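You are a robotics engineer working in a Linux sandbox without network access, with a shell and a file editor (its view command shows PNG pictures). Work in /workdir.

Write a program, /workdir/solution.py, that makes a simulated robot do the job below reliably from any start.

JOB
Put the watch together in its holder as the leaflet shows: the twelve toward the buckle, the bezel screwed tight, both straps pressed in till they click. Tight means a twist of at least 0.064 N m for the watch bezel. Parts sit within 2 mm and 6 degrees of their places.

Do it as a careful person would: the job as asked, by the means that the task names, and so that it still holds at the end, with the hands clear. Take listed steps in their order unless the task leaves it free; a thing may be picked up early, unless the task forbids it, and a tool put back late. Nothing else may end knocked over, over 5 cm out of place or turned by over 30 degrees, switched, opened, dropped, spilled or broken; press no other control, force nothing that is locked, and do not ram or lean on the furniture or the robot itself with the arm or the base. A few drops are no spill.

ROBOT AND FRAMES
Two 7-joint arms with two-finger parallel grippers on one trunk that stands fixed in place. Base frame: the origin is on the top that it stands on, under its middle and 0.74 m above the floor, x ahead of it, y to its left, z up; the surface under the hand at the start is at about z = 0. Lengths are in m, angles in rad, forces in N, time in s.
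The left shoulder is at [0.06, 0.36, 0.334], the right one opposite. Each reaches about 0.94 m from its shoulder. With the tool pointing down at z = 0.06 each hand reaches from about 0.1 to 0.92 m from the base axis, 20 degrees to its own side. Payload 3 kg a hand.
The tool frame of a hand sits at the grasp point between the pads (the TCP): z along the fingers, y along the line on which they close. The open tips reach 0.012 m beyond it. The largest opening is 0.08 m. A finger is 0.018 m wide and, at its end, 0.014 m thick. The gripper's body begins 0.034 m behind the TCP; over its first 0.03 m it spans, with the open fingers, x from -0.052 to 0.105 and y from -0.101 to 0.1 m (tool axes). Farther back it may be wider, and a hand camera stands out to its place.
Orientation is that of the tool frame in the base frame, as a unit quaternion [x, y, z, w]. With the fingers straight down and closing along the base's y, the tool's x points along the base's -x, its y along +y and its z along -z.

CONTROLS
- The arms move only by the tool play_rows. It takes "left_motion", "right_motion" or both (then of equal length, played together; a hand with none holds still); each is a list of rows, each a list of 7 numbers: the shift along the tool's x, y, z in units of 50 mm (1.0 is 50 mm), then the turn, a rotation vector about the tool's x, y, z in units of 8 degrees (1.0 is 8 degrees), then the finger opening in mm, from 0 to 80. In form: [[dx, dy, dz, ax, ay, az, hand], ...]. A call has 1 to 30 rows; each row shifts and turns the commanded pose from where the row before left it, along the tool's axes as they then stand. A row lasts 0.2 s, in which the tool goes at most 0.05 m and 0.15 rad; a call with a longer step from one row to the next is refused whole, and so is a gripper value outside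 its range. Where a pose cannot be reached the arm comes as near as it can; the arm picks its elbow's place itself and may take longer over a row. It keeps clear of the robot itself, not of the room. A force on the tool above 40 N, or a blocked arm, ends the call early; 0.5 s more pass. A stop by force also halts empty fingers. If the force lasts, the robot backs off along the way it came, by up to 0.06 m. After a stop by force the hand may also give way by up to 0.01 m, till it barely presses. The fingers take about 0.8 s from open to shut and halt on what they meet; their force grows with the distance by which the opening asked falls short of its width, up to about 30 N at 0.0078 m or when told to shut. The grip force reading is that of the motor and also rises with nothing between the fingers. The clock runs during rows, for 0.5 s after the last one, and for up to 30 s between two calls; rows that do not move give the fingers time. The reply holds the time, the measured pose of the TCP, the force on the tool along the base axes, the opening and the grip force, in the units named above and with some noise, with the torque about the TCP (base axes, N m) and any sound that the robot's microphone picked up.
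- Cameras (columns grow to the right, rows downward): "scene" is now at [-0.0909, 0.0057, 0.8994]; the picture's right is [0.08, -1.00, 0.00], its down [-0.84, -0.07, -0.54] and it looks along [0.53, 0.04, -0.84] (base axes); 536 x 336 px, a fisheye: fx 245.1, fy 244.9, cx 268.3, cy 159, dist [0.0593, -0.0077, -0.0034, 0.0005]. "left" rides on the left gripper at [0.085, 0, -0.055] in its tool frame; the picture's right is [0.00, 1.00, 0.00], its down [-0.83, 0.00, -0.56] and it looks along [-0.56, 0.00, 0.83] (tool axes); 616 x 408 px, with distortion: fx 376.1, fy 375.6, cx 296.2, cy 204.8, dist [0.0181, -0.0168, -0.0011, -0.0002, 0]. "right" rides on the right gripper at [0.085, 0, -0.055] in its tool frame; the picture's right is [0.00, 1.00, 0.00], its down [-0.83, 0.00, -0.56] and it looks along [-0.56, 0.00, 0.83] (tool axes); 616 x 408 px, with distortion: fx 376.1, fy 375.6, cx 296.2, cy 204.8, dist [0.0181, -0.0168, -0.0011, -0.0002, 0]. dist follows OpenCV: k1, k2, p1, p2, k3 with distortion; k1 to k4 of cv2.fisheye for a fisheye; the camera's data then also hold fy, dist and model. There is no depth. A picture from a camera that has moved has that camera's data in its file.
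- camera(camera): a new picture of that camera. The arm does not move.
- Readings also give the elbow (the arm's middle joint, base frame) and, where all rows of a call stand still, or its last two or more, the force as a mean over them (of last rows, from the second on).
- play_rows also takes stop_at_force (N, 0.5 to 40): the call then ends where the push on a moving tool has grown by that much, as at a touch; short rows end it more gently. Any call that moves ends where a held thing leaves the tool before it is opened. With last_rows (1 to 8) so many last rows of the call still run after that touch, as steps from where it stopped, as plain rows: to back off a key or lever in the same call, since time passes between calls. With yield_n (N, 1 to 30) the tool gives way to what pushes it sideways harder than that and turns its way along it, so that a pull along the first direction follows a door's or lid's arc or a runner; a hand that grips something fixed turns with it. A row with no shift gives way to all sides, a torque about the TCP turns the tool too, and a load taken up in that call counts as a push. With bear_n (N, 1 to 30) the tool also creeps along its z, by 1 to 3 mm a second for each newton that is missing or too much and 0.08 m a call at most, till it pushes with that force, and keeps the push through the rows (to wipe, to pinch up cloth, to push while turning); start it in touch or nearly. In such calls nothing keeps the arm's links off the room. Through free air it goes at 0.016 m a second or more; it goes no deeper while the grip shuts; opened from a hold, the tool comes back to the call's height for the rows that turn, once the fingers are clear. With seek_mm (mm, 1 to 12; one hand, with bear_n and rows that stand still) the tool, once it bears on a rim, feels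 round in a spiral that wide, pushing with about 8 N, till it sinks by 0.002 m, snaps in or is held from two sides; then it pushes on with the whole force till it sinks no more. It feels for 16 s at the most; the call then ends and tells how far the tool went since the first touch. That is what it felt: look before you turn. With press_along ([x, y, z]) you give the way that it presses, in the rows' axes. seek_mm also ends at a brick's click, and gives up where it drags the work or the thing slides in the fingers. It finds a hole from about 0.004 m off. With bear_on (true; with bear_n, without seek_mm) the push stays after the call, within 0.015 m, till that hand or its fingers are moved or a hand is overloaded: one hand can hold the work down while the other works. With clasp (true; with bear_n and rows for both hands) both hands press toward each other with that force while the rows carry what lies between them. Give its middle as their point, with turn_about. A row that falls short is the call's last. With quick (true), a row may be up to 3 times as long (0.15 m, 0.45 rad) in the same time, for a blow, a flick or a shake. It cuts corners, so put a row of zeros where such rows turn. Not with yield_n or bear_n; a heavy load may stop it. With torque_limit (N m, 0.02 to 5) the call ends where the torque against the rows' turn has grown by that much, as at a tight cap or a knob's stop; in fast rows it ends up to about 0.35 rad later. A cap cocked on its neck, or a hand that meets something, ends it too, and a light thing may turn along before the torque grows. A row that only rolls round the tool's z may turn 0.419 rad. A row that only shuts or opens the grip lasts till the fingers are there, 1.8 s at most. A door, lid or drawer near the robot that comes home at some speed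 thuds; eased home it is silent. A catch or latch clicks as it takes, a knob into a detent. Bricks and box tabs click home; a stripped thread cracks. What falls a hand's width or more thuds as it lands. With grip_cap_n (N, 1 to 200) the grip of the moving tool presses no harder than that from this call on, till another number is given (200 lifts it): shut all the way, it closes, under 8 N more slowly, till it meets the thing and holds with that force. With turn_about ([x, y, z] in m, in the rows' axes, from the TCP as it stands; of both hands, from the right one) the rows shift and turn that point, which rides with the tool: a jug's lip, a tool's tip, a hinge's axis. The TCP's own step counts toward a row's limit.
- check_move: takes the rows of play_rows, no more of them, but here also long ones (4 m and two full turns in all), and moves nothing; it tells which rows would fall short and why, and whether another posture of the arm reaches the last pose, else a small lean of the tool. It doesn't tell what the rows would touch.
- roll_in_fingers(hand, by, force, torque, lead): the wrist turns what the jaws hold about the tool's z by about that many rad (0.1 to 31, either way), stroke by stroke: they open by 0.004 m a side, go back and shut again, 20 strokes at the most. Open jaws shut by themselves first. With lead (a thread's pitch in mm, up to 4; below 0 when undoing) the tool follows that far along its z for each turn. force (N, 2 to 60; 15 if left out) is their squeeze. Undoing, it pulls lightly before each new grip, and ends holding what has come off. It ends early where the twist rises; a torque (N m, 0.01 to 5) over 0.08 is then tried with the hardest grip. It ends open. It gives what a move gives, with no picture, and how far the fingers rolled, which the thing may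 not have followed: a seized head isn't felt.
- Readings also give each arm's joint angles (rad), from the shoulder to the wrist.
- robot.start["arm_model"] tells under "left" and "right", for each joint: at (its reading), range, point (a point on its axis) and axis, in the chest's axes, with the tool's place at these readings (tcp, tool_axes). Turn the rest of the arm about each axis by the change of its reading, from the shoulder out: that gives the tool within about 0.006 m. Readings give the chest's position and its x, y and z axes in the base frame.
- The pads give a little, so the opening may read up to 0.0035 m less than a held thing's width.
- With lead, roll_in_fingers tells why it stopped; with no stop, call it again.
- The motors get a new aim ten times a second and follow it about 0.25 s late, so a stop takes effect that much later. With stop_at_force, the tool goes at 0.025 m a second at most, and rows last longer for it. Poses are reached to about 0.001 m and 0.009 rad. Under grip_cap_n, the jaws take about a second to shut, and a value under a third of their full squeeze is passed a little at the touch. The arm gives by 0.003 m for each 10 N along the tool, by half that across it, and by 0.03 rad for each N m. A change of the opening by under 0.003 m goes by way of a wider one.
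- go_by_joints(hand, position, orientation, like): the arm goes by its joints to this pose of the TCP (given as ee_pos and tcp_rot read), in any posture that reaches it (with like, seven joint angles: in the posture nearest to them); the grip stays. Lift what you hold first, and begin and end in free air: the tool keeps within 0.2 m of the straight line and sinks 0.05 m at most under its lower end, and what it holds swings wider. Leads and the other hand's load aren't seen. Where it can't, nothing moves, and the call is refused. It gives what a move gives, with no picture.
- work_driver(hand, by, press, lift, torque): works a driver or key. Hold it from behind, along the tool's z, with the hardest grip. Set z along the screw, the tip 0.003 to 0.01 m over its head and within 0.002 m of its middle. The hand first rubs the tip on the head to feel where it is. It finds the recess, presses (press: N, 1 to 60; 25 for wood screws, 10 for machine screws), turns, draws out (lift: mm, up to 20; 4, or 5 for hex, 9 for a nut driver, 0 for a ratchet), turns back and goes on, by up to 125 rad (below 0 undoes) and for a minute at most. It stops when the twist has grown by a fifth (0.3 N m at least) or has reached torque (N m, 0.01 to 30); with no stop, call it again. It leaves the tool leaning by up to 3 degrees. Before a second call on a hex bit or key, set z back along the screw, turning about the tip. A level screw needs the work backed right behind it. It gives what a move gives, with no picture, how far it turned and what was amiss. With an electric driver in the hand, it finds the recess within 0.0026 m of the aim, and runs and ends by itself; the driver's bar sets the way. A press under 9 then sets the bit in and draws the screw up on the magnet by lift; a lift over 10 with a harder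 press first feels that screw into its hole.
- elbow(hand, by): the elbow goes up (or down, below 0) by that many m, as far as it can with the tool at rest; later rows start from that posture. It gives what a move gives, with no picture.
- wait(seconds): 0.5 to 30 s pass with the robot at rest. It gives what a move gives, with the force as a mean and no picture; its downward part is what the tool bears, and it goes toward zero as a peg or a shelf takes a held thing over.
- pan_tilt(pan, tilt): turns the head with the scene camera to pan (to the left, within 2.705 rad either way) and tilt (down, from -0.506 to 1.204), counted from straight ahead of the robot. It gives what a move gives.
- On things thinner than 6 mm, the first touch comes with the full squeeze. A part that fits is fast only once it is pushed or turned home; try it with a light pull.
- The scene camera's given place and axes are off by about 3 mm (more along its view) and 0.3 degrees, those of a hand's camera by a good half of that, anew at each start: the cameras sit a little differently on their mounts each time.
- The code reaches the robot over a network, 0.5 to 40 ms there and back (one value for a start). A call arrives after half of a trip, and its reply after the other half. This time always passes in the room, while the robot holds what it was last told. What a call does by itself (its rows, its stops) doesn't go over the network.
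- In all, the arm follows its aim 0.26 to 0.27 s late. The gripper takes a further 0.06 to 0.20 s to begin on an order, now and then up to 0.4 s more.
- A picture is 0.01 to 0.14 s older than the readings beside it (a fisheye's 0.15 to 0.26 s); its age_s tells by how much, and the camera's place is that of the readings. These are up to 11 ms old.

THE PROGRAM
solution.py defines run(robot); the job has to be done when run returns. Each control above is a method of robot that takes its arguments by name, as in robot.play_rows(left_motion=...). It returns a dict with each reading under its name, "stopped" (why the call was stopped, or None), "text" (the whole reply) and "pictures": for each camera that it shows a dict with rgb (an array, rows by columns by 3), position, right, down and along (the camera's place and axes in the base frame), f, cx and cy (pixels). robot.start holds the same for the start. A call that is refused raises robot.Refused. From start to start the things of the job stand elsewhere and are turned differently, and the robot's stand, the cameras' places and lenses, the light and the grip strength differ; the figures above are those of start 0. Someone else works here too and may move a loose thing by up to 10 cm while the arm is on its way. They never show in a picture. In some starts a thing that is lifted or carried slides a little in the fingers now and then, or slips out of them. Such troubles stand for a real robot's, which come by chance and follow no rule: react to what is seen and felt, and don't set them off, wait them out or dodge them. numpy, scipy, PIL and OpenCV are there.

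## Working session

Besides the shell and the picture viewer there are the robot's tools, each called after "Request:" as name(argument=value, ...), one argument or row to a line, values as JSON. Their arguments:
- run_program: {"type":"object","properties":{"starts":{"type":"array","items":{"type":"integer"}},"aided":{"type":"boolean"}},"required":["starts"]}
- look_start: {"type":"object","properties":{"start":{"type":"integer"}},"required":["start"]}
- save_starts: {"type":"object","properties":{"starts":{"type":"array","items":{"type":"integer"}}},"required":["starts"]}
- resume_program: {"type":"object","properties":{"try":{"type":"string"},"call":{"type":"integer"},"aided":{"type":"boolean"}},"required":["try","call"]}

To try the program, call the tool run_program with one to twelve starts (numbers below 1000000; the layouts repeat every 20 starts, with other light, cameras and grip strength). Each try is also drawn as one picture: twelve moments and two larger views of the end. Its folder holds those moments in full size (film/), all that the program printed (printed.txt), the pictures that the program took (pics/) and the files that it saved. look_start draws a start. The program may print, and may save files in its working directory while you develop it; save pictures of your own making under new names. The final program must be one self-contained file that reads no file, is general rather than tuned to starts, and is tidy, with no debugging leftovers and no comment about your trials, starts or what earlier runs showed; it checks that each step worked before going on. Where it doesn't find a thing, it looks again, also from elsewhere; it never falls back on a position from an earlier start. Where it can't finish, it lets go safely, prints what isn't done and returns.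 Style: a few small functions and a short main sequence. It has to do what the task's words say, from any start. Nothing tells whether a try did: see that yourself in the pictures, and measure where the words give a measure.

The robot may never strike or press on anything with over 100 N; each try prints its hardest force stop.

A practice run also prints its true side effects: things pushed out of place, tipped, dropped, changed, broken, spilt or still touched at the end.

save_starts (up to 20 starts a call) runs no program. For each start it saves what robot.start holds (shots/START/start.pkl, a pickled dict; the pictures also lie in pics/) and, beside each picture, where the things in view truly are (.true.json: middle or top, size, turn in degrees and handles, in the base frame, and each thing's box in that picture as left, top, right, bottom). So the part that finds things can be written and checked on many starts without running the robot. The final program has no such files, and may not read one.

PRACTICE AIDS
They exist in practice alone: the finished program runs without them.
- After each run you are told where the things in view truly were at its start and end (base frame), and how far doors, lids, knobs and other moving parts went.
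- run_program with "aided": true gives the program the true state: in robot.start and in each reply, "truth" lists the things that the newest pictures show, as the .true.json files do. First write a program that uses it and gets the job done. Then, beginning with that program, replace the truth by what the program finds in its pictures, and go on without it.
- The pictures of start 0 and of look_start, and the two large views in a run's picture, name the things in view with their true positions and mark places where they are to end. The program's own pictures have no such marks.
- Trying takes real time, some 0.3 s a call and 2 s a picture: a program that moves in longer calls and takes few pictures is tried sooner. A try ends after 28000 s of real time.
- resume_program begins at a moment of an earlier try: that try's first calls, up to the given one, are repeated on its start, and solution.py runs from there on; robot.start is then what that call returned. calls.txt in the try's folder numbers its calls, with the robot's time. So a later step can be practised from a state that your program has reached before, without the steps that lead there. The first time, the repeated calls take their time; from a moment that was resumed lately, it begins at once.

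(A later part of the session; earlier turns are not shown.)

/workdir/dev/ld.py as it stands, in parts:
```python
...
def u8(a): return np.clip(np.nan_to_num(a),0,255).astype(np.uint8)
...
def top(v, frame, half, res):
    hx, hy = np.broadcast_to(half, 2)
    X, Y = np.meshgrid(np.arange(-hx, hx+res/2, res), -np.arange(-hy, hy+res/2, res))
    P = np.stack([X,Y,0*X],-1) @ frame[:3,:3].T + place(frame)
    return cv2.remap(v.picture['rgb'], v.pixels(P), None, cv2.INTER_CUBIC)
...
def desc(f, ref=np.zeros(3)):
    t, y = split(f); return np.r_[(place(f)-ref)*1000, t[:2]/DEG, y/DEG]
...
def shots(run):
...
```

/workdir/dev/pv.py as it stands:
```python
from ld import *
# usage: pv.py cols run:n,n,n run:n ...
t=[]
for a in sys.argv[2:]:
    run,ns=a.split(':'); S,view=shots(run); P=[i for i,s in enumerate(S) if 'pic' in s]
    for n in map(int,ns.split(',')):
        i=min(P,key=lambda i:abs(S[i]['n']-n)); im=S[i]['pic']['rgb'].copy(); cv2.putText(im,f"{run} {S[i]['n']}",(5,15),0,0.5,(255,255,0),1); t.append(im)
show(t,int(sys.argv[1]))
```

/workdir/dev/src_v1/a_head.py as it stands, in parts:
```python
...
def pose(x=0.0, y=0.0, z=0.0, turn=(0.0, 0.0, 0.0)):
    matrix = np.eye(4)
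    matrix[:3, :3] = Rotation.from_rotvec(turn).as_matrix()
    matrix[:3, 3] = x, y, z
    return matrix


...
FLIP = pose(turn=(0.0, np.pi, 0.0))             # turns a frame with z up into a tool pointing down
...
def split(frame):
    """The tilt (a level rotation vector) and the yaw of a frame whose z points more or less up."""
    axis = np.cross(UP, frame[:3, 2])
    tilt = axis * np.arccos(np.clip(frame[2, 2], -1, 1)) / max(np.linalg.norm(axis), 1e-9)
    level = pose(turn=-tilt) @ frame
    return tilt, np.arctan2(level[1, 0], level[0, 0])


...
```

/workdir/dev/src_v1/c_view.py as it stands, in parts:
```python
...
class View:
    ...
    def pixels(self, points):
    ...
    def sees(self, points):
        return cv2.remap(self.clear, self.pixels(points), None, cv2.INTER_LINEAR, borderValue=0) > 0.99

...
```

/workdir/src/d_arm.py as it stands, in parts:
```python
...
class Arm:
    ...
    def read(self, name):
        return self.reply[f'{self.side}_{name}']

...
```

```bash
cd /workdir; for s in 11 17; do echo == $s; awk '/> pick_up buckle/{p=1} p' runs/037_start$s/log.txt | cut -c1-220 | head -42; done; tail -16 runs/037_start14/log.txt | cut -c1-200; tail -4 runs/037_start14/calls.txt
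```

```text
== 11
[233  317s] > pick_up buckle strap
[236  318s]   fit BUCKLE_STRAP [367.6  32.7  20.7   0.9   0.  -90. ] q=0.94 moved [ 0.5 -0.2 -0. ] [ 0.  -0.   0.1] q0=0.89
[237  323s]     feel right 1 calls, err [ 0.2  0.4 -0.5] at [364.5   8.7  30.6   0.5  -9.8  89.6] 
[237  323s]     settle right 0 calls, err [ 0.2  0.4 -0.5] at [364.5   8.7  30.6   0.5  -9.8  89.6] 
[238  325s]         truth buckle strap [366. -13.  24. -89.   4.]
[238  325s]     grip 0 0.0199 11.3 [0.9, 0.1, 0.2] [-0.01, 0.0, 0.02] right [ 0.9  0.4 -0.1  2.5 -0.6  0.2 -0.1]
[239  327s]         truth buckle strap [367. -13.  34. -89.   4.]
[239  327s]     feel right 1 calls, err [-0.3 -0.7 -0.3] at [365.    9.5  40.9   0.5  -9.8  89.6] 
[239  327s] > press_in buckle strap
[239  327s] > lay_down
[240  329s]     play_rows stopped in row 4 (right hand): the held thing left the tool HEARD None [ 365.2    9.2   75.8] [-0.3, -0.4, -0.9] [0.0, 0.01, -0.01] 0.0 [ 0.8  0.3  0.   2.5 -0.6  0.3 -0.2]
[240  329s]         truth buckle strap [384.  -8.  12. -91.   0.]
[241  330s]     grip 32 0.032 0.1 [-0.1, 0.0, 0.2] [0.01, 0.04, -0.01] right [ 0.8  0.3  0.   2.5 -0.6  0.3 -0.2]
[241  330s] > is_clicked buckle strap
[247  334s]   fit CASE [238.1 100.5  40.9   0.    0.  -90.8] q=0.87 moved [ 0.1 -0.   0.2] [ 0.   0.   0.1] q0=0.88
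[247  334s]   fit BUCKLE_STRAP [233.8  75.2  26.5  -2.8   2.2 -88.7] q=0.21 moved [-4.  -0.4 -4.3] [-2.8  2.2  2.1] q0=0.04
[247  334s] < is_clicked False
[252  338s]   fit BUCKLE_STRAP [376.   33.5  64.   -1.9   1.2 -95.4] q=0.13 moved [ 9.2  0.6 -1.9] [-2.8  0.9 -5.3] q0=-0.00
[252  338s]   fit BUCKLE_STRAP [383.5  34.1  12.4  -4.1  15.1 -92.2] q=0.75 moved [ 16.7   1.2 -53.5] [-5.2 14.9 -1.9] q0=-0.00
[252  338s] > pick_up buckle strap
[255  340s]   fit BUCKLE_STRAP [384.   35.1  12.2  -4.1  15.1 -91.8] q=0.58 moved [ 0.4  0.9 -0.2] [ 0.1  0.   0.4] q0=0.42
[256  344s]     play_rows stopped in row 17 (right hand): TOUCH HEARD None [ 383.    11.7   32.1] [-0.4, -0.9, 1.4] [-0.02, 0.0, 0.0] 0.034 [ 0.6  0.5  0.2  2.3 -0.2  0.4 -0.6]
[256  344s]     feel right 1 calls, err [-0.8  1.1 -7.7] at [383.   11.7  32.1  -2.4   5.3  87.9] True
[257  346s] > is_clicked buckle strap
[263  350s]   fit CASE [238.1 100.3  40.9   0.    0.  -90.9] q=0.87 moved [-0.  -0.2  0. ] [ 0.   0.  -0.1] q0=0.86
[263  350s]   fit BUCKLE_STRAP [234.4  75.3  25.6  -3.5   1.7 -89.8] q=0.24 moved [-3.3 -0.1 -5.3] [-3.5  1.8  1.1] q0=0.05
[263  350s] < is_clicked False
[268  354s]   fit BUCKLE_STRAP [383.7  34.5  12.   -3.9  14.6 -92.2] q=0.77 moved [ 0.1  0.3 -0.4] [ 0.2 -0.5 -0.1] q0=0.76
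[268  354s] > pick_up buckle strap
[271  355s]   fit BUCKLE_STRAP [384.1  35.5  11.8  -3.9  14.6 -91.9] q=0.59 moved [ 0.5  1.1 -0.2] [ 0.1  0.   0.3] q0=0.44
[272  359s]     play_rows stopped in row 16 (right hand): TOUCH HEARD None [ 383.1   11.6   32.4] [0.0, -0.2, -0.4] [-0.03, 0.01, 0.01] 0.034 [ 0.6  0.5  0.2  2.3 -0.2  0.4 -0.6]
[272  359s]     feel right 1 calls, err [-0.4  1.  -8.5] at [383.1  11.6  32.4  -1.9   4.2  88.1] True
[273  360s] > is_clicked buckle strap
[279  364s]   fit CASE [238.1 100.5  40.8   0.    0.  -90.7] q=0.88 moved [ 0.   0.2 -0.1] [ 0.   0.   0.2] q0=0.88
[279  364s]   fit BUCKLE_STRAP [238.3  74.1  29.3  -1.2  -0.6 -90.1] q=0.17 moved [ 0.5 -1.4 -1.5] [-1.2 -0.6  0.6] q0=0.05
[279  364s] < is_clicked False
[284  368s]   fit BUCKLE_STRAP [383.8  34.5  11.7  -3.7  15.1 -92. ] q=0.76 moved [ 0.1  0.  -0.2] [ 0.2  0.5  0.2] q0=0.75
[284  368s] > pick_up buckle strap
[287  370s]   fit BUCKLE_STRAP [384.1  35.7  11.6  -3.7  15.1 -91.8] q=0.64 moved [ 0.3  1.2 -0.2] [ 0.   0.   0.1] q0=0.52
[288  374s]     play_rows stopped in row 17 (right hand): TOUCH HEARD None [ 384.5   10.6   32.1] [-0.2, -0.4, -0.3] [0.03, 0.0, 0.01] 0.034 [ 0.6  0.5  0.2  2.3 -0.2  0.4 -0.6]
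[288  374s]     feel right 1 calls, err [ 0.5 -0.  -8.6] at [384.5  10.6  32.1  -2.    4.8  88.2] True
[289  375s] > is_clicked buckle strap
== 17
[215  302s] > pick_up buckle strap
[218  304s]   fit BUCKLE_STRAP [367.2 -17.7  20.1  -0.8  -0.5 -90.2] q=0.93 moved [ 0.4  0.1  0. ] [ 0.  -0.  -0.1] q0=0.92
[219  308s]     feel left 1 calls, err [-0.5  1.1  0.8] at [365.8 -42.3  29.7  -0.4 -10.1 -90.1] 
[221  310s]     settle left 2 calls, err [ 0.1 -0.   0.3] at [364.6 -41.7  29.9  -0.4 -10.1 -89.9] 
[222  311s]         truth buckle strap [367. -63.  24. -89.   2.]
[222  311s]     grip 0 0.0203 10.9 [-1.1, -0.2, 0.4] [0.03, 0.0, -0.01] left [ 0.9  0.5  0.   2.4 -0.7  0.2 -0.1]
[223  313s]         truth buckle strap [366. -63.  34. -89.   2.]
[223  313s]     feel left 1 calls, err [ 0.2 -0.2  0.3] at [364.6 -41.6  39.6  -0.4 -10.1 -89.9] 
[223  313s] > press_in buckle strap
[223  313s] > lay_down
[224  315s]     play_rows stopped in row 4 (left hand): the held thing left the tool HEARD None [363.3 -40.7  75.4] [-0.2, -0.9, -0.3] [0.03, -0.01, 0.01] 0.0 [ 0.8  0.3  0.1  2.4 -0.6  0.3 -0.2]
[224  315s]         truth buckle strap [347. -54.  12. -95.   0.]
[225  316s]     grip 32 0.032 0.0 [0.8, 0.1, 0.5] [0.01, 0.0, -0.01] left [ 0.8  0.3  0.1  2.4 -0.6  0.3 -0.2]
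[225  316s] > is_clicked buckle strap
[231  320s]   fit CASE [238.   50.2  41.    0.    0.  -90.8] q=0.91 moved [ 0.1  0.1  0.2] [ 0.   0.   0.1] q0=0.92
[231  320s]   fit BUCKLE_STRAP [234.   26.   27.7  -1.4   0.5 -89.7] q=0.31 moved [-3.6  0.8 -3.3] [-1.4  0.6  1. ] q0=-0.16
[231  320s] < is_clicked False
[236  324s]   fit BUCKLE_STRAP [367.8 -17.4  60.8  -4.4   1.8 -90.5] q=0.13 moved [ 2.8 -0.7 -4.8] [-3.6  2.3 -0.3] q0=-0.20
[236  324s]   fit BUCKLE_STRAP [340.5 -24.9  45.3 -35.   17.6 -68.6] q=0.16 moved [-24.4  -8.1 -20.3] [-30.6  24.5  20.5] q0=-0.20
[236  324s] > search buckle strap
[236  324s] < search [350.8  -9.8   8.3  -0.3   0.5 -94.4] [350.9  -9.7   8.2  -0.5   0.2 -94.5]
[241  333s]   fit BUCKLE_STRAP [350.8  -9.5   7.9  -0.6   0.6 -94.6] q=0.91 moved [-0.   0.3 -0.4] [-0.3  0.2 -0.2] q0=0.89
[241  333s] > pick_up buckle strap
[244  335s]   fit BUCKLE_STRAP [350.6  -9.6   7.9  -0.6   0.6 -94.5] q=0.93 moved [-0.2 -0.1  0. ] [ 0.  0.  0.] q0=0.93
[245  339s]     play_rows stopped in row 16 (left hand): TOUCH HEARD None [348.3 -32.8  33.6] [-0.4, 0.0, -0.4] [-0.02, 0.0, 0.0] 0.034 [ 0.7  0.5  0.2  2.4 -0.3  0.3 -0.5]
[245  339s]     feel left 1 calls, err [  0.4  -0.9 -14.5] at [348.3 -32.8  33.6  -0.1   0.7 -94.5] True
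[246  341s] > is_clicked buckle strap
[252  345s]   fit CASE [237.9  50.1  40.6   0.    0.  -90.8] q=0.91 moved [-0.1 -0.2 -0.4] [ 0.  0.  0.] q0=0.88
[252  345s]   fit BUCKLE_STRAP [233.3  26.8  28.6  -1.2   1.6 -89.4] q=0.33 moved [-4.3  1.7 -1.9] [-1.1  1.6  1.3] q0=-0.14
[252  345s] < is_clicked False
[257  348s]   fit BUCKLE_STRAP [350.8  -9.6   8.   -0.6   0.4 -94.6] q=0.91 moved [-0.  -0.1  0.1] [-0.  -0.3 -0.1] q0=0.90
[257  348s] > pick_up buckle strap
[260  349s]   fit BUCKLE_STRAP [350.8  -9.8   8.   -0.6   0.4 -94.6] q=0.94 moved [ 0.  -0.2  0. ] [ 0.  0.  0.] q0=0.93
[261  354s]     play_rows stopped in row 17 (left hand): TOUCH HEARD None [348.7 -33.8  33.5] [-0.7, 0.2, 0.5] [0.02, -0.02, 0.02] 0.0337 [ 0.7  0.5  0.2  2.4 -0.3  0.3 -0.5]
[261  354s]     feel left 1 calls, err [ -0.4  -0.2 -14.9] at [348.7 -33.8  33.5  -0.3   0.2 -94.8] True
[262  355s] > is_clicked buckle strap
[268  359s]   fit CASE [237.9  50.1  40.7   0.    0.  -90.8] q=0.91 moved [ 0.   0.   0.1] [ 0.  0. -0.] q0=0.92
[268  359s]   fit BUCKLE_STRAP [233.8  26.   27.7  -0.8   1.3 -89.6] q=0.32 moved [-3.7  1.  -3. ] [-0.8  1.3  1.2] q0=-0.11
[268  359s] < is_clicked False
[273  362s]   fit BUCKLE_STRAP [351.   -9.3   7.9  -0.6   0.6 -94.6] q=0.91 moved [ 0.2  0.3 -0. ] [-0.   0.3 -0. ] q0=0.90
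[273  362s] > pick_up buckle strap
[276  364s]   fit BUCKLE_STRAP [350.7  -9.7   8.   -0.6   0.6 -94.6] q=0.93 moved [-0.3 -0.4  0. ] [ 0.   0.   0.1] q0=0.89
[334  419s]     grip 32 0.0327 0.0 [-0.6, -0.4, -0.5] [0.0, 0.01, 0.03] right [ 0.6  0.9  0.7  1.8 -0.9  0.8  0.2]
[335  420s] > is_clicked long strap
[341  424s]   fit CASE [238.1 200.7  39.7   0.    0.  -90.4] q=0.74 moved [-0.4  0.3 -1.4] [ 0.  0.  0.] q0=0.48
[341  424s]   fit LONG_STRAP [238.  224.6  29.6   0.5  -0.7  89.1] q=0.78 moved [-0.2 -1.1 -0.1] [ 0.5 -0.7 -0.6] q0=0.73
[341  424s] < is_clicked True
last seen
   watch movement: [238. 201.  34. -90.   0.]
   watch bezel: [238. 201.  40. -90.   0.]
   buckle strap: [238. 131.  34. -90.   0.]
   long watch strap: [239. 279.  33. -90.   0.]
   open watch case: [236. 201.  35. -90.   0.]
   watch board: [288. 200.  18. -90.   0.]
   movement spacer ring: [238. 200.  34. -91.   0.]
   dial rim: [238. 201.  38. -89.   0.]
   watch glass: [238. 201.  40. -90.   0.]
   cloth basket: [ 423. -300.   40.  -90.    0.]
339 422.0 s camera
340 423.6 s play_rows
341 423.6 s camera
342 425.4 s play_rows
```

View /workdir/runs/037_start11/film.png

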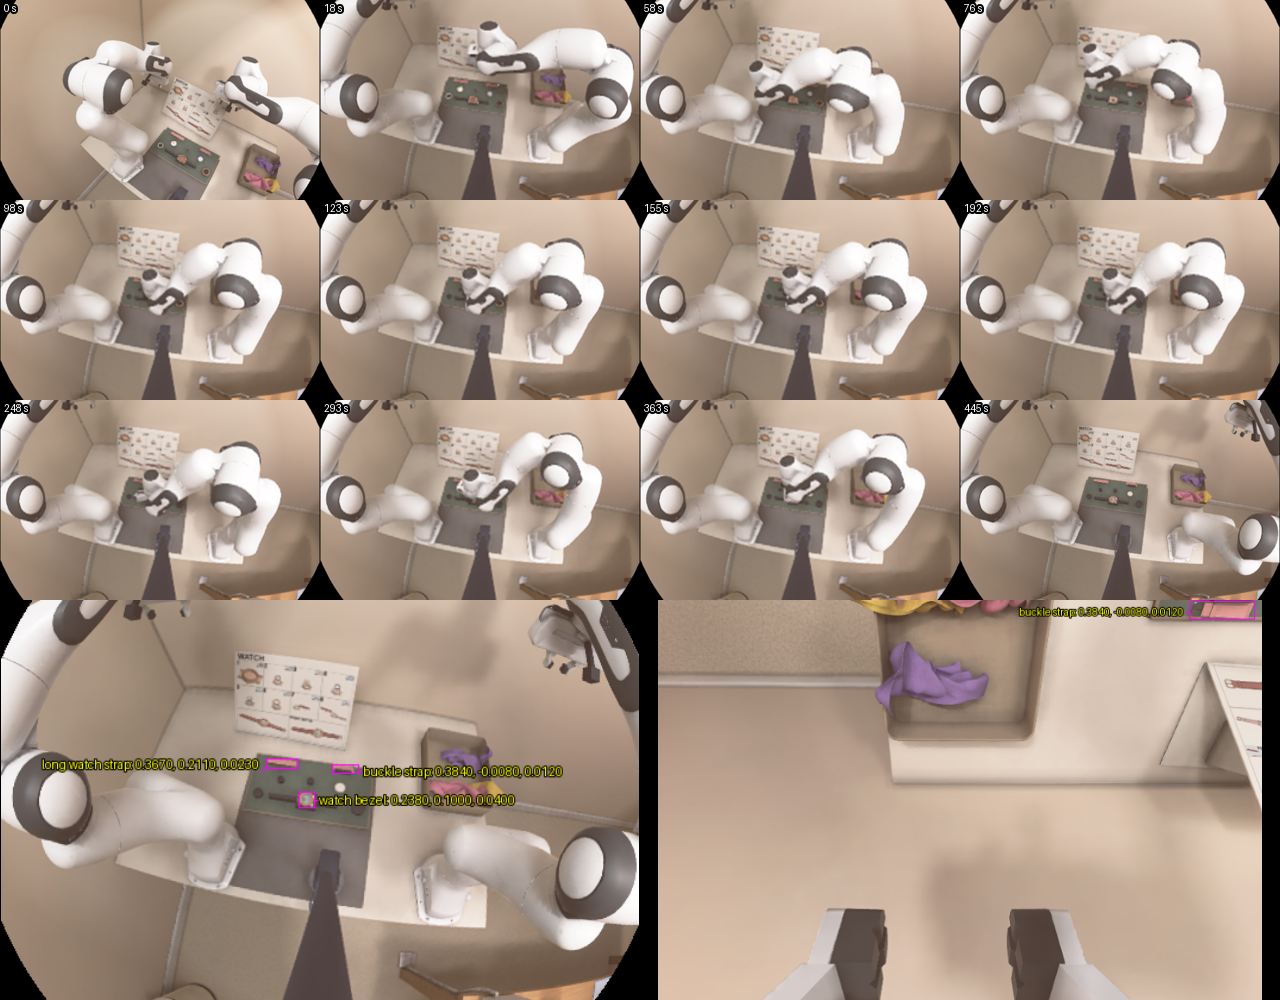

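```bash
cd /workdir; cat > dev/straps.py <<'E'
import sys, re, glob
for run in sorted(sum([glob.glob(f'/workdir/runs/{p}*') for p in sys.argv[1:]], [])):
    L = open(run + '/log.txt').read().split('\n'); out = []
    for i, l in enumerate(L):
        if '> pick_up' in l and 'strap' in l:
            blk = []
            for m in L[i + 1:]:
                if '> is_clicked' in m: break
                blk.append(m)
            lean = [m.split('at [')[1].split(']')[0].split()[4] for m in blk if ' feel ' in m][:1]
            tilt = [m.split('[')[-1].split(']')[0].split()[-1] for m in blk if 'truth' in m and 'strap' in m]
            s = ' '.join(blk)
            out.append(f"{l.split()[-2][0]}:{lean[0] if lean else '-'}/{max(tilt, key=float) if tilt else '-'}" + (' SLIP' if 'left the tool' in s else '') + (' seek' if 'sank' in s or 'felt' in s else '') + (' snap' if 'snap' in s else ''))
    print(run.split('/')[-1], ' | '.join(out))
E
python dev/straps.py 031 034 037
```

```text
031_start21 b:-12./4. snap | l:-12.5/5. snap
031_start22 b:-12.4/1. snap | l:-12.7/4. snap
031_start23 b:-12.3/3. snap | l:-12.9/15.
031_start25 b:-0.4/4. snap | l:-11.8/90.
034_start4 b:-1.1/2. | b:0.3/1. snap | l:-2.2/2. | l:0.1/8. snap
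034_start6 b:-9.9/2. | b:0.4/1. snap | l:-9.9/2. | l:-0.7/1. snap
034_start7 b:-9.8/2. | b:0.2/1. snap | l:-9.9/1. | l:-0.8/1. snap
034_start8 b:-5.2/1. | b:-0.5/1. snap | l:-10./3. | l:0./2. snap
037_start10 b:-9.4/2. | b:-0.8/1. snap | l:-9.6/3. | l:-0.1/0. snap
037_start11 b:-9.8/4. SLIP | b:5.3/- | b:4.2/- | b:4.8/- | b:5.1/- | b:5.4/- | b:5.7/- | b:5.5/-
037_start12 b:-9.5/2. | b:0./1. snap | l:-10.3/1. | l:0.1/0. snap
037_start14 b:-10.2/3. | b:-0.3/1. snap | l:-9.9/1. | l:0.3/0. snap
037_start15 b:-10.1/2. | b:-0.6/1. snap | l:-10.3/2. | l:0.9/1. snap
037_start16 b:-9.9/2. | b:0.4/1. snap | l:-10.1/3. | l:-0.4/1. snap
037_start17 b:-10.1/2. SLIP | b:0.7/- | b:0.2/- | b:0.5/- | b:0.7/- | b:0.2/- | b:0.4/- | b:0.9/-
037_start18 b:-4.6/3. | b:0.3/0. snap | l:-4.6/0. | l:-0.2/0. snap
037_start19 b:-9.7/0. | b:0.4/1. snap | l:-10.2/2. | l:0.6/1. snap
037_start9 b:-9.4/1. | b:-0./0. snap | l:-5.6/1. | l:-0.7/1. seek snap
```

```bash
cd /workdir; cat > solution.py <<'E'
import numpy as np
def run(robot):
    def show(tag, r):
        tr = [t for t in r.get('truth') or [] if 'buckle' in t['name']]
        print(tag, r['t'], r['right_ee_pos'], r['right_opening'], r['right_finger_force'], (r['stopped'] or '')[:60], r.get('heard'), [(t['centre'], t['yaw'], t['tilt']) for t in tr])
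    for i in range(12):
        r = robot.play_rows(right_motion=[[0, 0, -0.08, 0, 0, 0, 0]] + [[0] * 7]); show(i, r)
E
cd dev; python pv.py 2 037_start11:236,249,251,255 037_start17:238,240
```

```text
(no output)
```

Request:
resume_program(
  try="037_start11",
  call=239,
  aided=true,
)

```text
start 11: the program ran to its end; ended at 338 s after 12 calls; force stops 0; side effects: none; picture: runs/038_start11/film.png
truly, at the start (base frame, m): watch movement middle [0.303, 0.2, 0.026], turned -115.0 degrees; watch bezel middle [0.243, -0.068, 0.027], turned -90.0 degrees; buckle strap middle [0.367, -0.013, 0.024], turned -90.0 degrees; long watch strap middle [0.367, 0.211, 0.023], turned -90.0 degrees; watch leaflet middle [0.569, 0.206, 0.133], turned -94.0 degrees; watch board middle [0.288, 0.1, 0.018], turned -90.0 degrees; open watch case middle [0.236, 0.1, 0.035], turned -90.0 degrees
truly, at the end (base frame, m): watch bezel middle [0.238, 0.101, 0.04], turned -91.0 degrees; buckle strap middle [0.337, 0.003, 0.012], turned -94.0 degrees; long watch strap middle [0.367, 0.211, 0.023], turned -90.0 degrees; watch board middle [0.288, 0.1, 0.018], turned -90.0 degrees; open watch case middle [0.236, 0.101, 0.035], turned -91.0 degrees; watch leaflet middle [0.569, 0.206, 0.133], turned -94.0 degrees; pink polishing cloth middle [0.341, -0.384, 0.04]; cloth basket middle [0.423, -0.4, 0.04], turned -90.0 degrees
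0 327.3 [0.3655, 0.0111, 0.0435] 0.0204 10.0  None [([0.367, -0.012, 0.037], -90.0, 1)]
1 328.2 [0.3644, 0.0111, 0.0478] 0.0204 10.2  None [([0.366, -0.012, 0.042], -90.0, 1)]
2 329.2 [0.3643, 0.0108, 0.0516] 0.0204 9.5  None [([0.366, -0.012, 0.045], -90.0, 1)]
3 330.1 [0.3636, 0.0108, 0.0564] 0.0204 9.8  None [([0.365, -0.013, 0.05], -90.0, 1)]
4 331.1 [0.3629, 0.0103, 0.06] 0.0204 9.8  None [([0.364, -0.013, 0.054], -90.0, 1)]
5 332.0 [0.3618, 0.0109, 0.0633] 0.0204 9.7  None [([0.363, -0.012, 0.057], -90.0, 1)]
6 333.0 [0.3613, 0.011, 0.0676] 0.0204 9.9  None [([0.362, -0.012, 0.062], -90.0, 1)]
7 333.9 [0.3598, 0.0106, 0.0709] 0.0177 0.0  None [([0.34, -0.001, 0.02], -103.0, 13)]
8 335.0 [0.3594, 0.0108, 0.0752] 0.0 0.1 stopped in row 2 (right hand): the held thing left the tool; None [([0.337, 0.003, 0.012], -94.0, 0)]
9 335.9 [0.3585, 0.0107, 0.0783] 0.0 0.1  None [([0.337, 0.003, 0.012], -94.0, 0)]
10 336.9 [0.3575, 0.0105, 0.0825] 0.0 0.1  None [([0.337, 0.003, 0.012], -94.0, 0)]
11 337.8 [0.3573, 0.0104, 0.0855] 0.0 0.1  None [([0.337, 0.003, 0.012], -94.0, 0)]
```

```bash
cd /workdir; cat runs/038_start11/printed.txt; cat dev/pv.py dev/ld.py
```

```text
0 327.3 [0.3655, 0.0111, 0.0435] 0.0204 10.0  None [([0.367, -0.012, 0.037], -90.0, 1)]
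1 328.2 [0.3644, 0.0111, 0.0478] 0.0204 10.2  None [([0.366, -0.012, 0.042], -90.0, 1)]
2 329.2 [0.3643, 0.0108, 0.0516] 0.0204 9.5  None [([0.366, -0.012, 0.045], -90.0, 1)]
3 330.1 [0.3636, 0.0108, 0.0564] 0.0204 9.8  None [([0.365, -0.013, 0.05], -90.0, 1)]
4 331.1 [0.3629, 0.0103, 0.06] 0.0204 9.8  None [([0.364, -0.013, 0.054], -90.0, 1)]
5 332.0 [0.3618, 0.0109, 0.0633] 0.0204 9.7  None [([0.363, -0.012, 0.057], -90.0, 1)]
6 333.0 [0.3613, 0.011, 0.0676] 0.0204 9.9  None [([0.362, -0.012, 0.062], -90.0, 1)]
7 333.9 [0.3598, 0.0106, 0.0709] 0.0177 0.0  None [([0.34, -0.001, 0.02], -103.0, 13)]
8 335.0 [0.3594, 0.0108, 0.0752] 0.0 0.1 stopped in row 2 (right hand): the held thing left the tool; None [([0.337, 0.003, 0.012], -94.0, 0)]
9 335.9 [0.3585, 0.0107, 0.0783] 0.0 0.1  None [([0.337, 0.003, 0.012], -94.0, 0)]
10 336.9 [0.3575, 0.0105, 0.0825] 0.0 0.1  None [([0.337, 0.003, 0.012], -94.0, 0)]
11 337.8 [0.3573, 0.0104, 0.0855] 0.0 0.1  None [([0.337, 0.003, 0.012], -94.0, 0)]
from ld import *
# usage: pv.py cols run:n,n,n run:n ...
t=[]
for a in sys.argv[2:]:
    run,ns=a.split(':'); S,view=shots(run); P=[i for i,s in enumerate(S) if 'pic' in s]
    for n in map(int,ns.split(',')):
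        i=min(P,key=lambda i:abs(S[i]['n']-n)); im=S[i]['pic']['rgb'].copy(); cv2.putText(im,f"{run} {S[i]['n']}",(5,15),0,0.5,(255,255,0),1); t.append(im)
show(t,int(sys.argv[1]))
import sys, pickle, glob, time
exec(''.join(open(f'/workdir/src/{n}.py').read() for n in ('a_head','b_parts','c_view')))
np.set_printoptions(suppress=True, linewidth=200, precision=2)
STARTS = (20,24,34,43,51,66,79,90)
OFF = dict(case=(-0.05,0,.041),spacer=(-0.045,0.165,.0275),movement=(.015,.1,.028),glass=(.025,0,.025),rim=(.015,-.1,.025),bezel=(-.045,-.168,.0305),buckle=(0.079,-0.113,0.024),long=(0.079,0.111,0.024))
def _hide(self, tool, opening):
    f = FINGER_HULL + [0, opening / 2, 0]
    self.clear = self.without(carried(f, tool)).without(carried(f * [1, -1, 1], tool)).clear
View.hide_fingers = _hide
def calib(s):
    v = View(s['pic'])
    seen, sc = fit(OPEN_PADS, [v], s['tool'], within(2.5, 0.2), rounds=40)
    return inverse(seen) @ v.frame, sc
def load(k):
    S = pickle.load(open(f'/workdir/runs/022_start{k}/data.pkl','rb'))
    mv=[t for t in [x for x in S if x['tag']=='survey'][0]['truth'] if t['name']=='watch movement'][0]['centre']
    B=np.array([round((mv[0]-0.0155)/0.0125)*0.0125+0.0005,mv[1]-0.1,0])
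    M = {s['side']: calib(s)[0] for s in S if s['tag']=='start'}
    for s in S:
        if s['side']!='scene':
            s['view'] = View(s['pic']); s['view'].frame = s['tool'] @ M[s['side']]; s['view'].hide_fingers(s['tool'], s['opening'])
    return S, B
def u8(a): return np.clip(np.nan_to_num(a),0,255).astype(np.uint8)
def show(tiles, cols, name='/workdir/pics/z.png'):
    tiles = [u8(t) for t in tiles]
    while len(tiles)%cols: tiles.append(np.zeros_like(tiles[0]))
    cv2.imwrite(name, np.vstack([np.hstack(tiles[i:i+cols]) for i in range(0,len(tiles),cols)])[:,:,::-1])
def top(v, frame, half, res):
    hx, hy = np.broadcast_to(half, 2)
    X, Y = np.meshgrid(np.arange(-hx, hx+res/2, res), -np.arange(-hy, hy+res/2, res))
    P = np.stack([X,Y,0*X],-1) @ frame[:3,:3].T + place(frame)
    return cv2.remap(v.picture['rgb'], v.pixels(P), None, cv2.INTER_CUBIC)
def draw(v, edges, frame, half=100, zoom=1.5):
    cam = place(inverse(frame) @ v.frame); P = edges[:,:3]-np.outer((np.sum((cam-edges[:,:3])*edges[:,3:6],1)>0)*edges[:,6], UP)
    uv = v.pixels(P @ frame[:3,:3].T + place(frame)); c = (uv.max(0)+uv.min(0))/2
    A = np.array([[zoom,0,half*zoom-zoom*c[0]],[0,zoom,half*zoom-zoom*c[1]]])
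    im = cv2.warpAffine(v.picture['rgb']*(0.6+0.4*v.clear[...,None]), A, (int(2*half*zoom),)*2, flags=cv2.INTER_CUBIC); im = u8(im*1.2).copy()
    for q in uv: cv2.circle(im, tuple(np.round((A@[*q,1])*16).astype(int)), 12, (0,255,255), -1, cv2.LINE_AA, 4)
    return im
def desc(f, ref=np.zeros(3)):
    t, y = split(f); return np.r_[(place(f)-ref)*1000, t[:2]/DEG, y/DEG]
_M8 = None
def old(f):
    global _M8
    if _M8 is None:
        s = pickle.load(open('/workdir/shots/8/start.pkl','rb'))
        _M8 = calib(dict(pic=s['pictures']['right'], tool=pose(*s['right_ee_pos'],turn=Rotation.from_quat(s['right_tcp_rot']).as_rotvec())))[0]
    S = pickle.load(open(f'/workdir/runs/{f}.pkl','rb'))
    for s in S:
        s['tool'] = pose(*s['pos'],turn=Rotation.from_quat(s['quat']).as_rotvec())
        s['view'] = View(s['pic']); s['view'].frame = s['tool'] @ _M8; s['view'].hide_fingers(s['tool'], s['opening'])
    return S
TRUE = dict(case=(-0.05,0,.041,-90),spacer=(-0.045,0.165,.023,0),movement=(.015,.1,.023,-115),rim=(.015,-.1,.023,0),bezel=(-.045,-.168,.023,0),buckle=(0.079,-0.068,0.021,-90),long=(0.079,0.0575,0.021,90),glass=(.025,0,.023,0))
def truef(B,tag): t=TRUE[tag]; return pose(*(B+t[:3]))@spin(t[3]*DEG)
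EDG = dict(case=CASE,spacer=SPACER,movement=DIAL,rim=RIM,bezel=BEZEL,buckle=BUCKLE_STRAP,long=LONG_STRAP,glass=GLASS)
ORI = ('case','movement','buckle','long')
def shots(run):
    S = pickle.load(open(f'/workdir/runs/{run}/shots.pkl','rb'))
    for s in S:
        if 'pic' in s:
            p = dict(s['pic']); p['rgb'] = cv2.imdecode(p['rgb'], 1); s['pic'] = p
    def view(i):
        s = S[i]
        if 'view' not in s:
            v = View(s['pic']); v.frame = s['tool'] @ s['mount']; v.hide_fingers(s['tool'], s['opening']); s['view'] = v
        return s['view']
    return S, view
def samples(kind, tag, name='set.pkl', _c={}):
    if name not in _c: _c[name] = pickle.load(open('/workdir/dev/'+name,'rb'))
    out=[]
    for o in _c[name]:
        if o[0]==kind and o[1]==tag:
            V=[]
            for p,f,tool,op in o[2]:
                p=dict(p); p['rgb']=cv2.imdecode(p['rgb'],1); v=View(p); v.frame=f; v.hide_fingers(tool,op); V.append(v)
            out.append((V,o[3],o[4]))
    return out
```

View /workdir/pics/z.png

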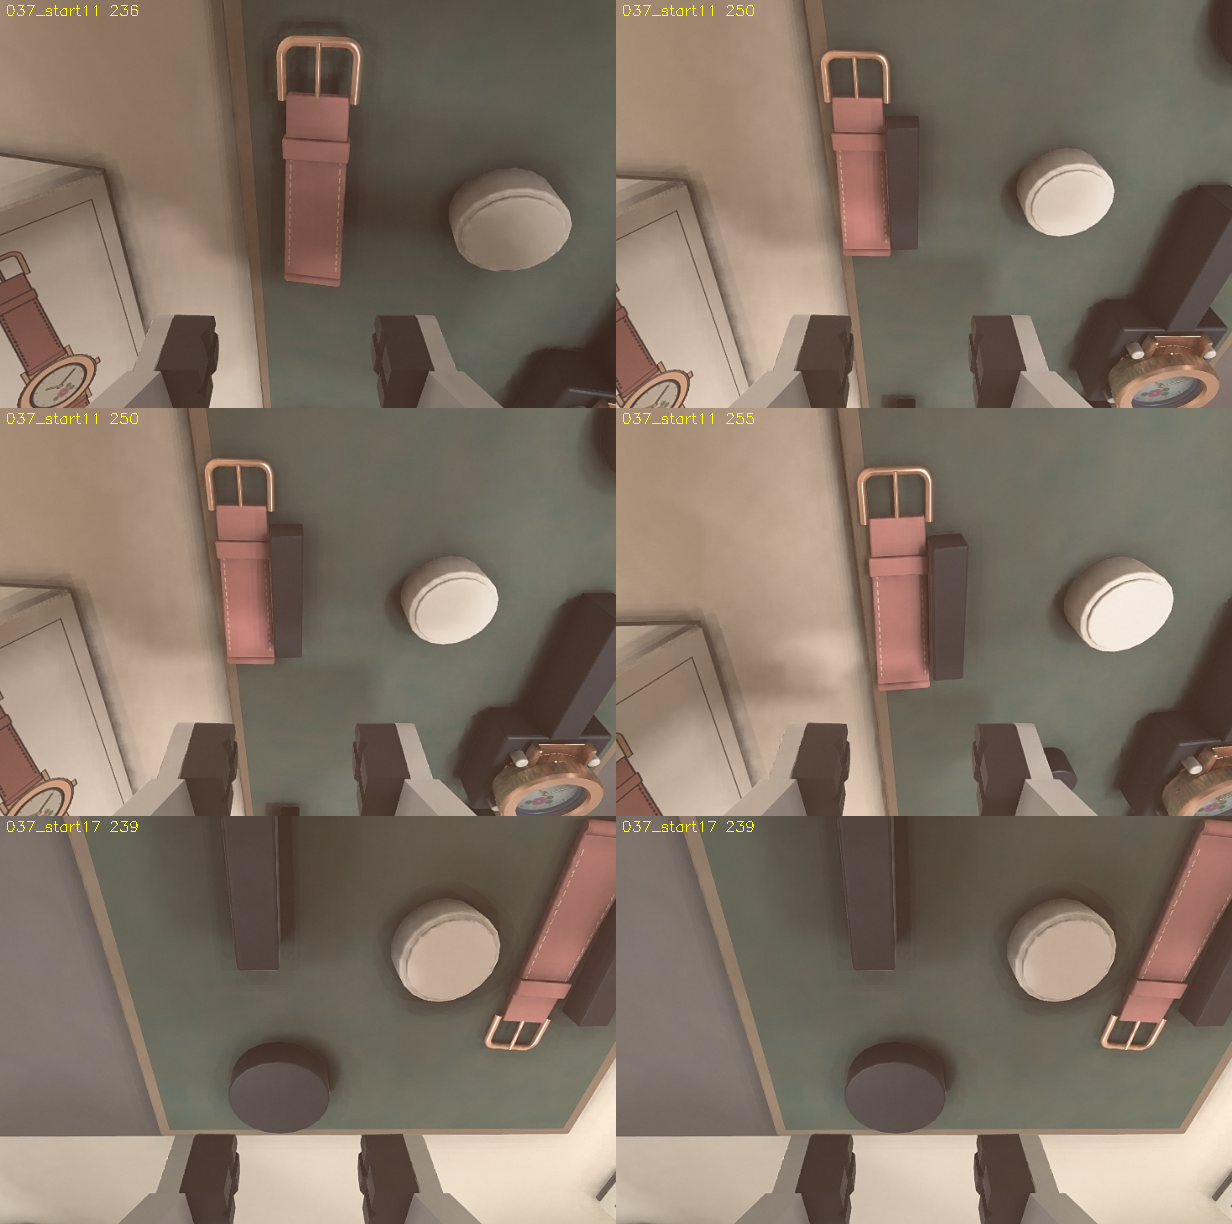

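```bash
cd /workdir; grep -l "left the tool" runs/*/log.txt runs/*/printed.txt 2>/dev/null | tr '\n' ' '; for f in $(grep -l "left the tool" runs/0[0-2]*/log.txt runs/0[0-2]*/printed.txt 2>/dev/null); do echo == $f; grep -A2 -m3 "left the tool" $f | cut -c1-210; done; cat dev/exp_drop.py | head -60
```

```text
runs/023_start28/log.txt runs/025_start108/log.txt runs/027_start44/log.txt runs/030_start21/log.txt runs/030_start22/log.txt runs/037_start11/log.txt runs/037_start17/log.txt runs/018_start8/printed.txt runs/019_start8/printed.txt runs/038_start11/printed.txt == runs/023_start28/log.txt
[177  265s]     play_rows stopped in row 15 (right hand): the held thing left the tool; the commanded pose is now the measured one HEARD thud, thud [ 347.3  155.4  250.5] [-0.1, 0.2, -0.8] 
[177  265s]         truth buckle strap [425. 377.   6. -94.   9.]
[178  265s]         truth buckle strap [425. 377.   5. -94.   3.]
== runs/025_start108/log.txt
[ 64   89s]     play_rows stopped in row 9 (right hand): the held thing left the tool; the commanded pose is now the measured one HEARD None [ 286.9   96.6   86.9] [0.7, 0.0, 0.3]  [ 1.2  0.3 -0.1  2.4  0.1  0.
[ 64   89s]         truth watch movement [ 297.   82.   19. -120.   38.]
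[ 64   89s] > drop_in movement
== runs/027_start44/log.txt
[134  180s]     play_rows stopped in row 1 (left hand): the held thing left the tool; the commanded pose is now the measured one HEARD None [ 137.2   49.5   53.5] [-0.2, 0.4, 1.6]  [ 1.1  0.1  0.1  2.9 -0.3  0.
[135  182s] > looks_seated spacer ring
[143  186s]   fit CASE [138.3  50.8  41.2   0.    0.  -90.2] q=0.95 moved [ 0.4  0.6  0.1] [ 0.   0.  -0.1] q0=0.89
== runs/018_start8/printed.txt
STOP stopped in row 3 (right hand): the held thing left the tool; the commanded pose is now the measured one
settled in 39 [-0.6 -0.  -0.5]
   TRUTH [('open watch case', [0.236, 0.1, 0.035], -90.0, 0, [0.029, 0.041])]
== runs/019_start8/printed.txt
stopped in row 3 (right hand): the held thing left the tool; the commanded pose is now the measured one
   TRUTH [('dial rim', [0.295, 0.001, 0.021], -94.0, 39, [0.008, 0.035])]
right go [0.3015 0.0497 0.1   ] err mm [0.6 0.  1.7] deg [-0.16  0.    0.  ] F [0.4, 0.6, 0.1] q [1.049, 0.23, -0.01, 2.478, 0.005, 0.435, -0.536]

# ======== experiment: how do dropped parts come to rest
def _run(robot):
    parts = watch_parts(); bench = Bench(robot, parts)
    rnd = np.random.default_rng(int(abs(robot.start['right_ee_pos'][0]) * 1e4 + robot.start['pictures']['scene']['rgb'].sum() % 1000))
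    bench.prepare()
    for part in parts:
        try:
            part.squeeze = max(part.squeeze, 12)
            if not bench.confirm(part, part.frame): print(part.name, 'not at home'); continue
            over, grasp = bench.choose(lambda arm: grasp_routes(arm, part, bench.case.frame @ part.seat))[:2]
            arm = bench.arm; arm.width = part.width + 14
            arm.move(over, raised(grasp, 16)); arm.feel(grasp); arm.settle(grasp, (1.5, 1, 1)); arm.grip(0, grip_cap_n=part.squeeze)
            part.held = inverse(arm.tool()) @ part.frame
            rows = arm.rows([at_height(arm.tool(), 0.066), at_height(bench.case.frame @ part.seat @ inverse(part.held), 0.066)], 0.008)
            k = int(rnd.integers(2, len(rows)))
            rows = rows[:k + 2]
            for r in rows[k:]: r[6] = part.width + 10
            arm.width = part.width + 10
            try: arm.play(rows, rest=5)
            except Trouble as t: print('  ', t); arm.grip(part.width + 10, rest=4)
            spot = level(arm.tool() @ part.held); spot[2, 3] = 0.012
            arm.rise()
            views = bench.close_up(part, spot); truth = arm.reply.get('truth')
            views += bench.survey(STATIONS[0]); truth = truth + arm.reply.get('truth')
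            key = dict(zip([p.name for p in parts], ['spacer', 'watch movement', 'dial rim', 'glass', 'bezel', 'buckle', 'long']))[part.name]
            t = next((t for t in truth if key in t['name'] and 'size' in t), None)
            print(part.name, 'let go at', (place(spot) - place(bench.case.frame))[:2] * 1000, '->', t and (np.array(t['centre']) * 1000 - np.r_[place(bench.case.frame)[:2] * 1000, 0], t['yaw'], t['tilt']))
            _SHOTS.append(dict(drop=part.name, spot=spot, case=bench.case.frame, truth=t, all=truth, views=[v.picture['_id'] for v in views], n=_ST['n']))
        except Trouble as t:
            print(part.name, 'trouble', t); bench.arm.grip(60); bench.arm.rise()
```

```bash
cd /workdir/dev; cat > stands.py <<'E'
from ld import *
run='037_start9'; S,view=shots(run); B=np.array([0.288,0.05,0])
P=[i for i,s in enumerate(S) if 'pic' in s]
print([(S[i]['n'], desc(S[i]['tool']@FLIP)[[0,1,2,5]].round().tolist()) for i in P][-22:])
E
python stands.py
```

```text
[(200, [184.0, 30.0, 90.0, -90.0]), (202, [285.0, 31.0, 91.0, -90.0]), (205, [268.0, -86.0, 89.0, -90.0]), (207, [369.0, -85.0, 90.0, -90.0]), (210, [365.0, -42.0, 76.0, -90.0]), (222, [184.0, 30.0, 91.0, -90.0]), (224, [285.0, 31.0, 91.0, -90.0]), (227, [186.0, -52.0, 90.0, -90.0]), (229, [288.0, -49.0, 89.0, -90.0]), (232, [238.0, -8.0, 76.0, -90.0]), (244, [185.0, 31.0, 91.0, -90.0]), (246, [284.0, 30.0, 89.0, -90.0]), (252, [371.0, 181.0, 91.0, 90.0]), (254, [269.0, 179.0, 89.0, 90.0]), (257, [366.0, 133.0, 77.0, 90.0]), (270, [285.0, 71.0, 91.0, 90.0]), (272, [185.0, 69.0, 90.0, 90.0]), (275, [289.0, 155.0, 89.0, 90.0]), (277, [188.0, 155.0, 90.0, 90.0]), (280, [238.0, 107.0, 76.0, 89.0]), (310, [283.0, 69.0, 90.0, 90.0]), (312, [186.0, 70.0, 91.0, 90.0])]
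```

```bash
cd /workdir/dev; cat > stands.py <<'E'
from ld import *
def grid(im, half, res, tag):
    im = u8(im.astype(float)*1.5).copy()
    for k in range(-int(half*100), int(half*100)+1):
        p = int(round((half + k*0.01)/res)); col = (255,255,0) if k == 0 else (0,255,255)
        for a in range(0, im.shape[0], 6): im[min(p,im.shape[0]-1), a] = col; im[a, min(p,im.shape[0]-1)] = col
    cv2.putText(im, tag, (5,15), 0, 0.5, (255,255,255), 1); return im
T=[]
def best(run, B, name, off, nmin):
    S,view=shots(run); c=B+off
    P=[i for i,s in enumerate(S) if 'pic' in s and s['n']>nmin]
    def cost(i):
        v=view(i); pts=c+np.array([(0,y,0) for y in (-0.045,0,0.045)]) if 'rest' in name else c[None]
        uv=v.pixels(pts); return np.abs((uv-[308,180])/[308,180]).max()+10*(~v.sees(pts[None])).sum()+5*abs(v.frame[2,3]-0.15)
    i=min(P,key=cost); T.append(grid(top(view(i), pose(*c), 0.06, 0.0003), 0.06, 0.0003, f"{name} {S[i]['n']}"))
B=np.array([0.288,0.05,0])
best('037_start9',B,'buckle rest',(0.079,-0.113,0.021),212)
best('037_start14',np.array([0.288,0.2,0]),'long rest',(0.079,0.111,0.021),290)
best('037_start9',B,'movement',(0.015,0.1,0.023),80)
best('037_start9',B,'glass',(0.025,0,0.023),150)
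best('037_start9',B,'rim',(0.015,-0.1,0.023),150)
best('037_start9',B,'bezel',(-0.045,-0.168,0.023),190)
show(T,3)
E
python stands.py
```

```text
(no output)
```

View /workdir/pics/z.png

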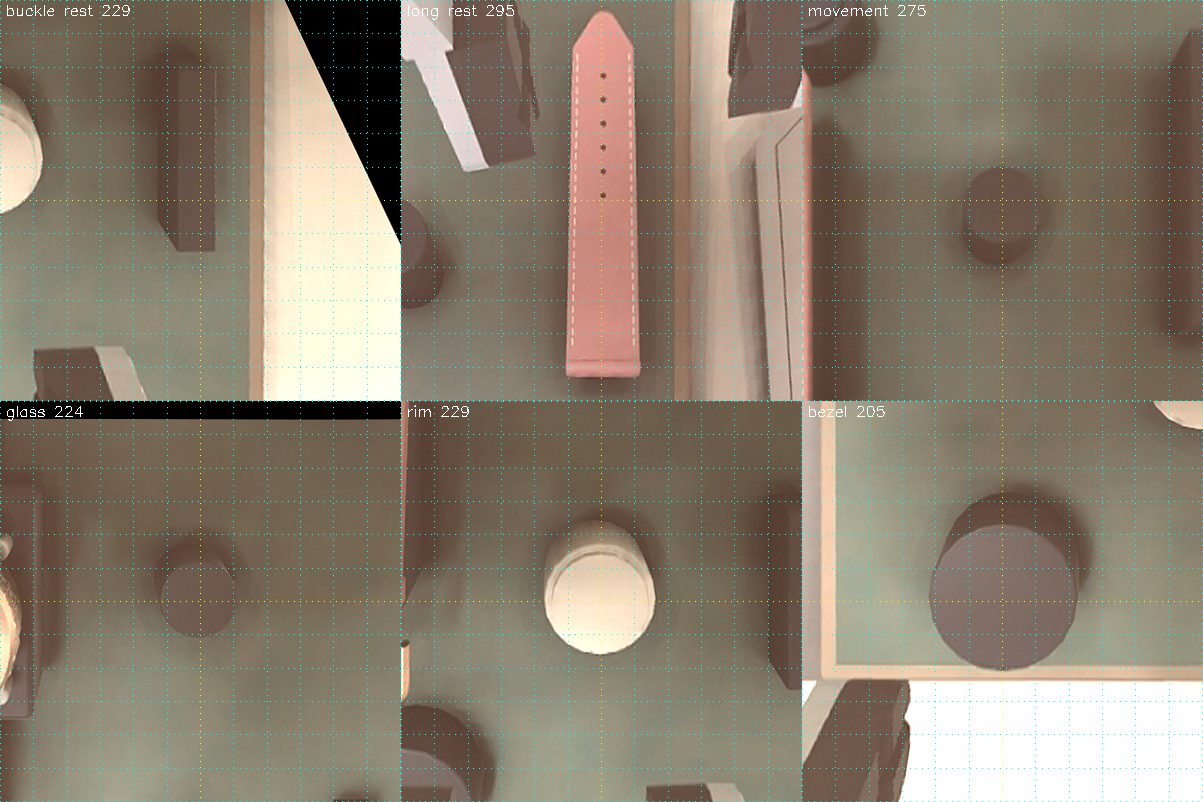

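```bash
cd /workdir/dev; sed -i '/^B=np.array/,$d' stands.py; cat >> stands.py <<'E'
B=np.array([0.288,0.05,0])
best('037_start9',B,'long rest',(0.079,0.111,0.021),262)
best('037_start10',np.array([0.288,0.15,0]),'long rest',(0.079,0.111,0.021),320)
best('037_start9',B,'spacer',(-0.045,0.165,0.023),60)
S,view=shots('037_start9')
for n in (8,10):
    i=[i for i,s in enumerate(S) if 'pic' in s][n//2-4]
    T.append(cv2.resize(view(i).picture['rgb'],T[0].shape[1::-1]))
show(T,3)
E
python stands.py
```

```text
(no output)
```

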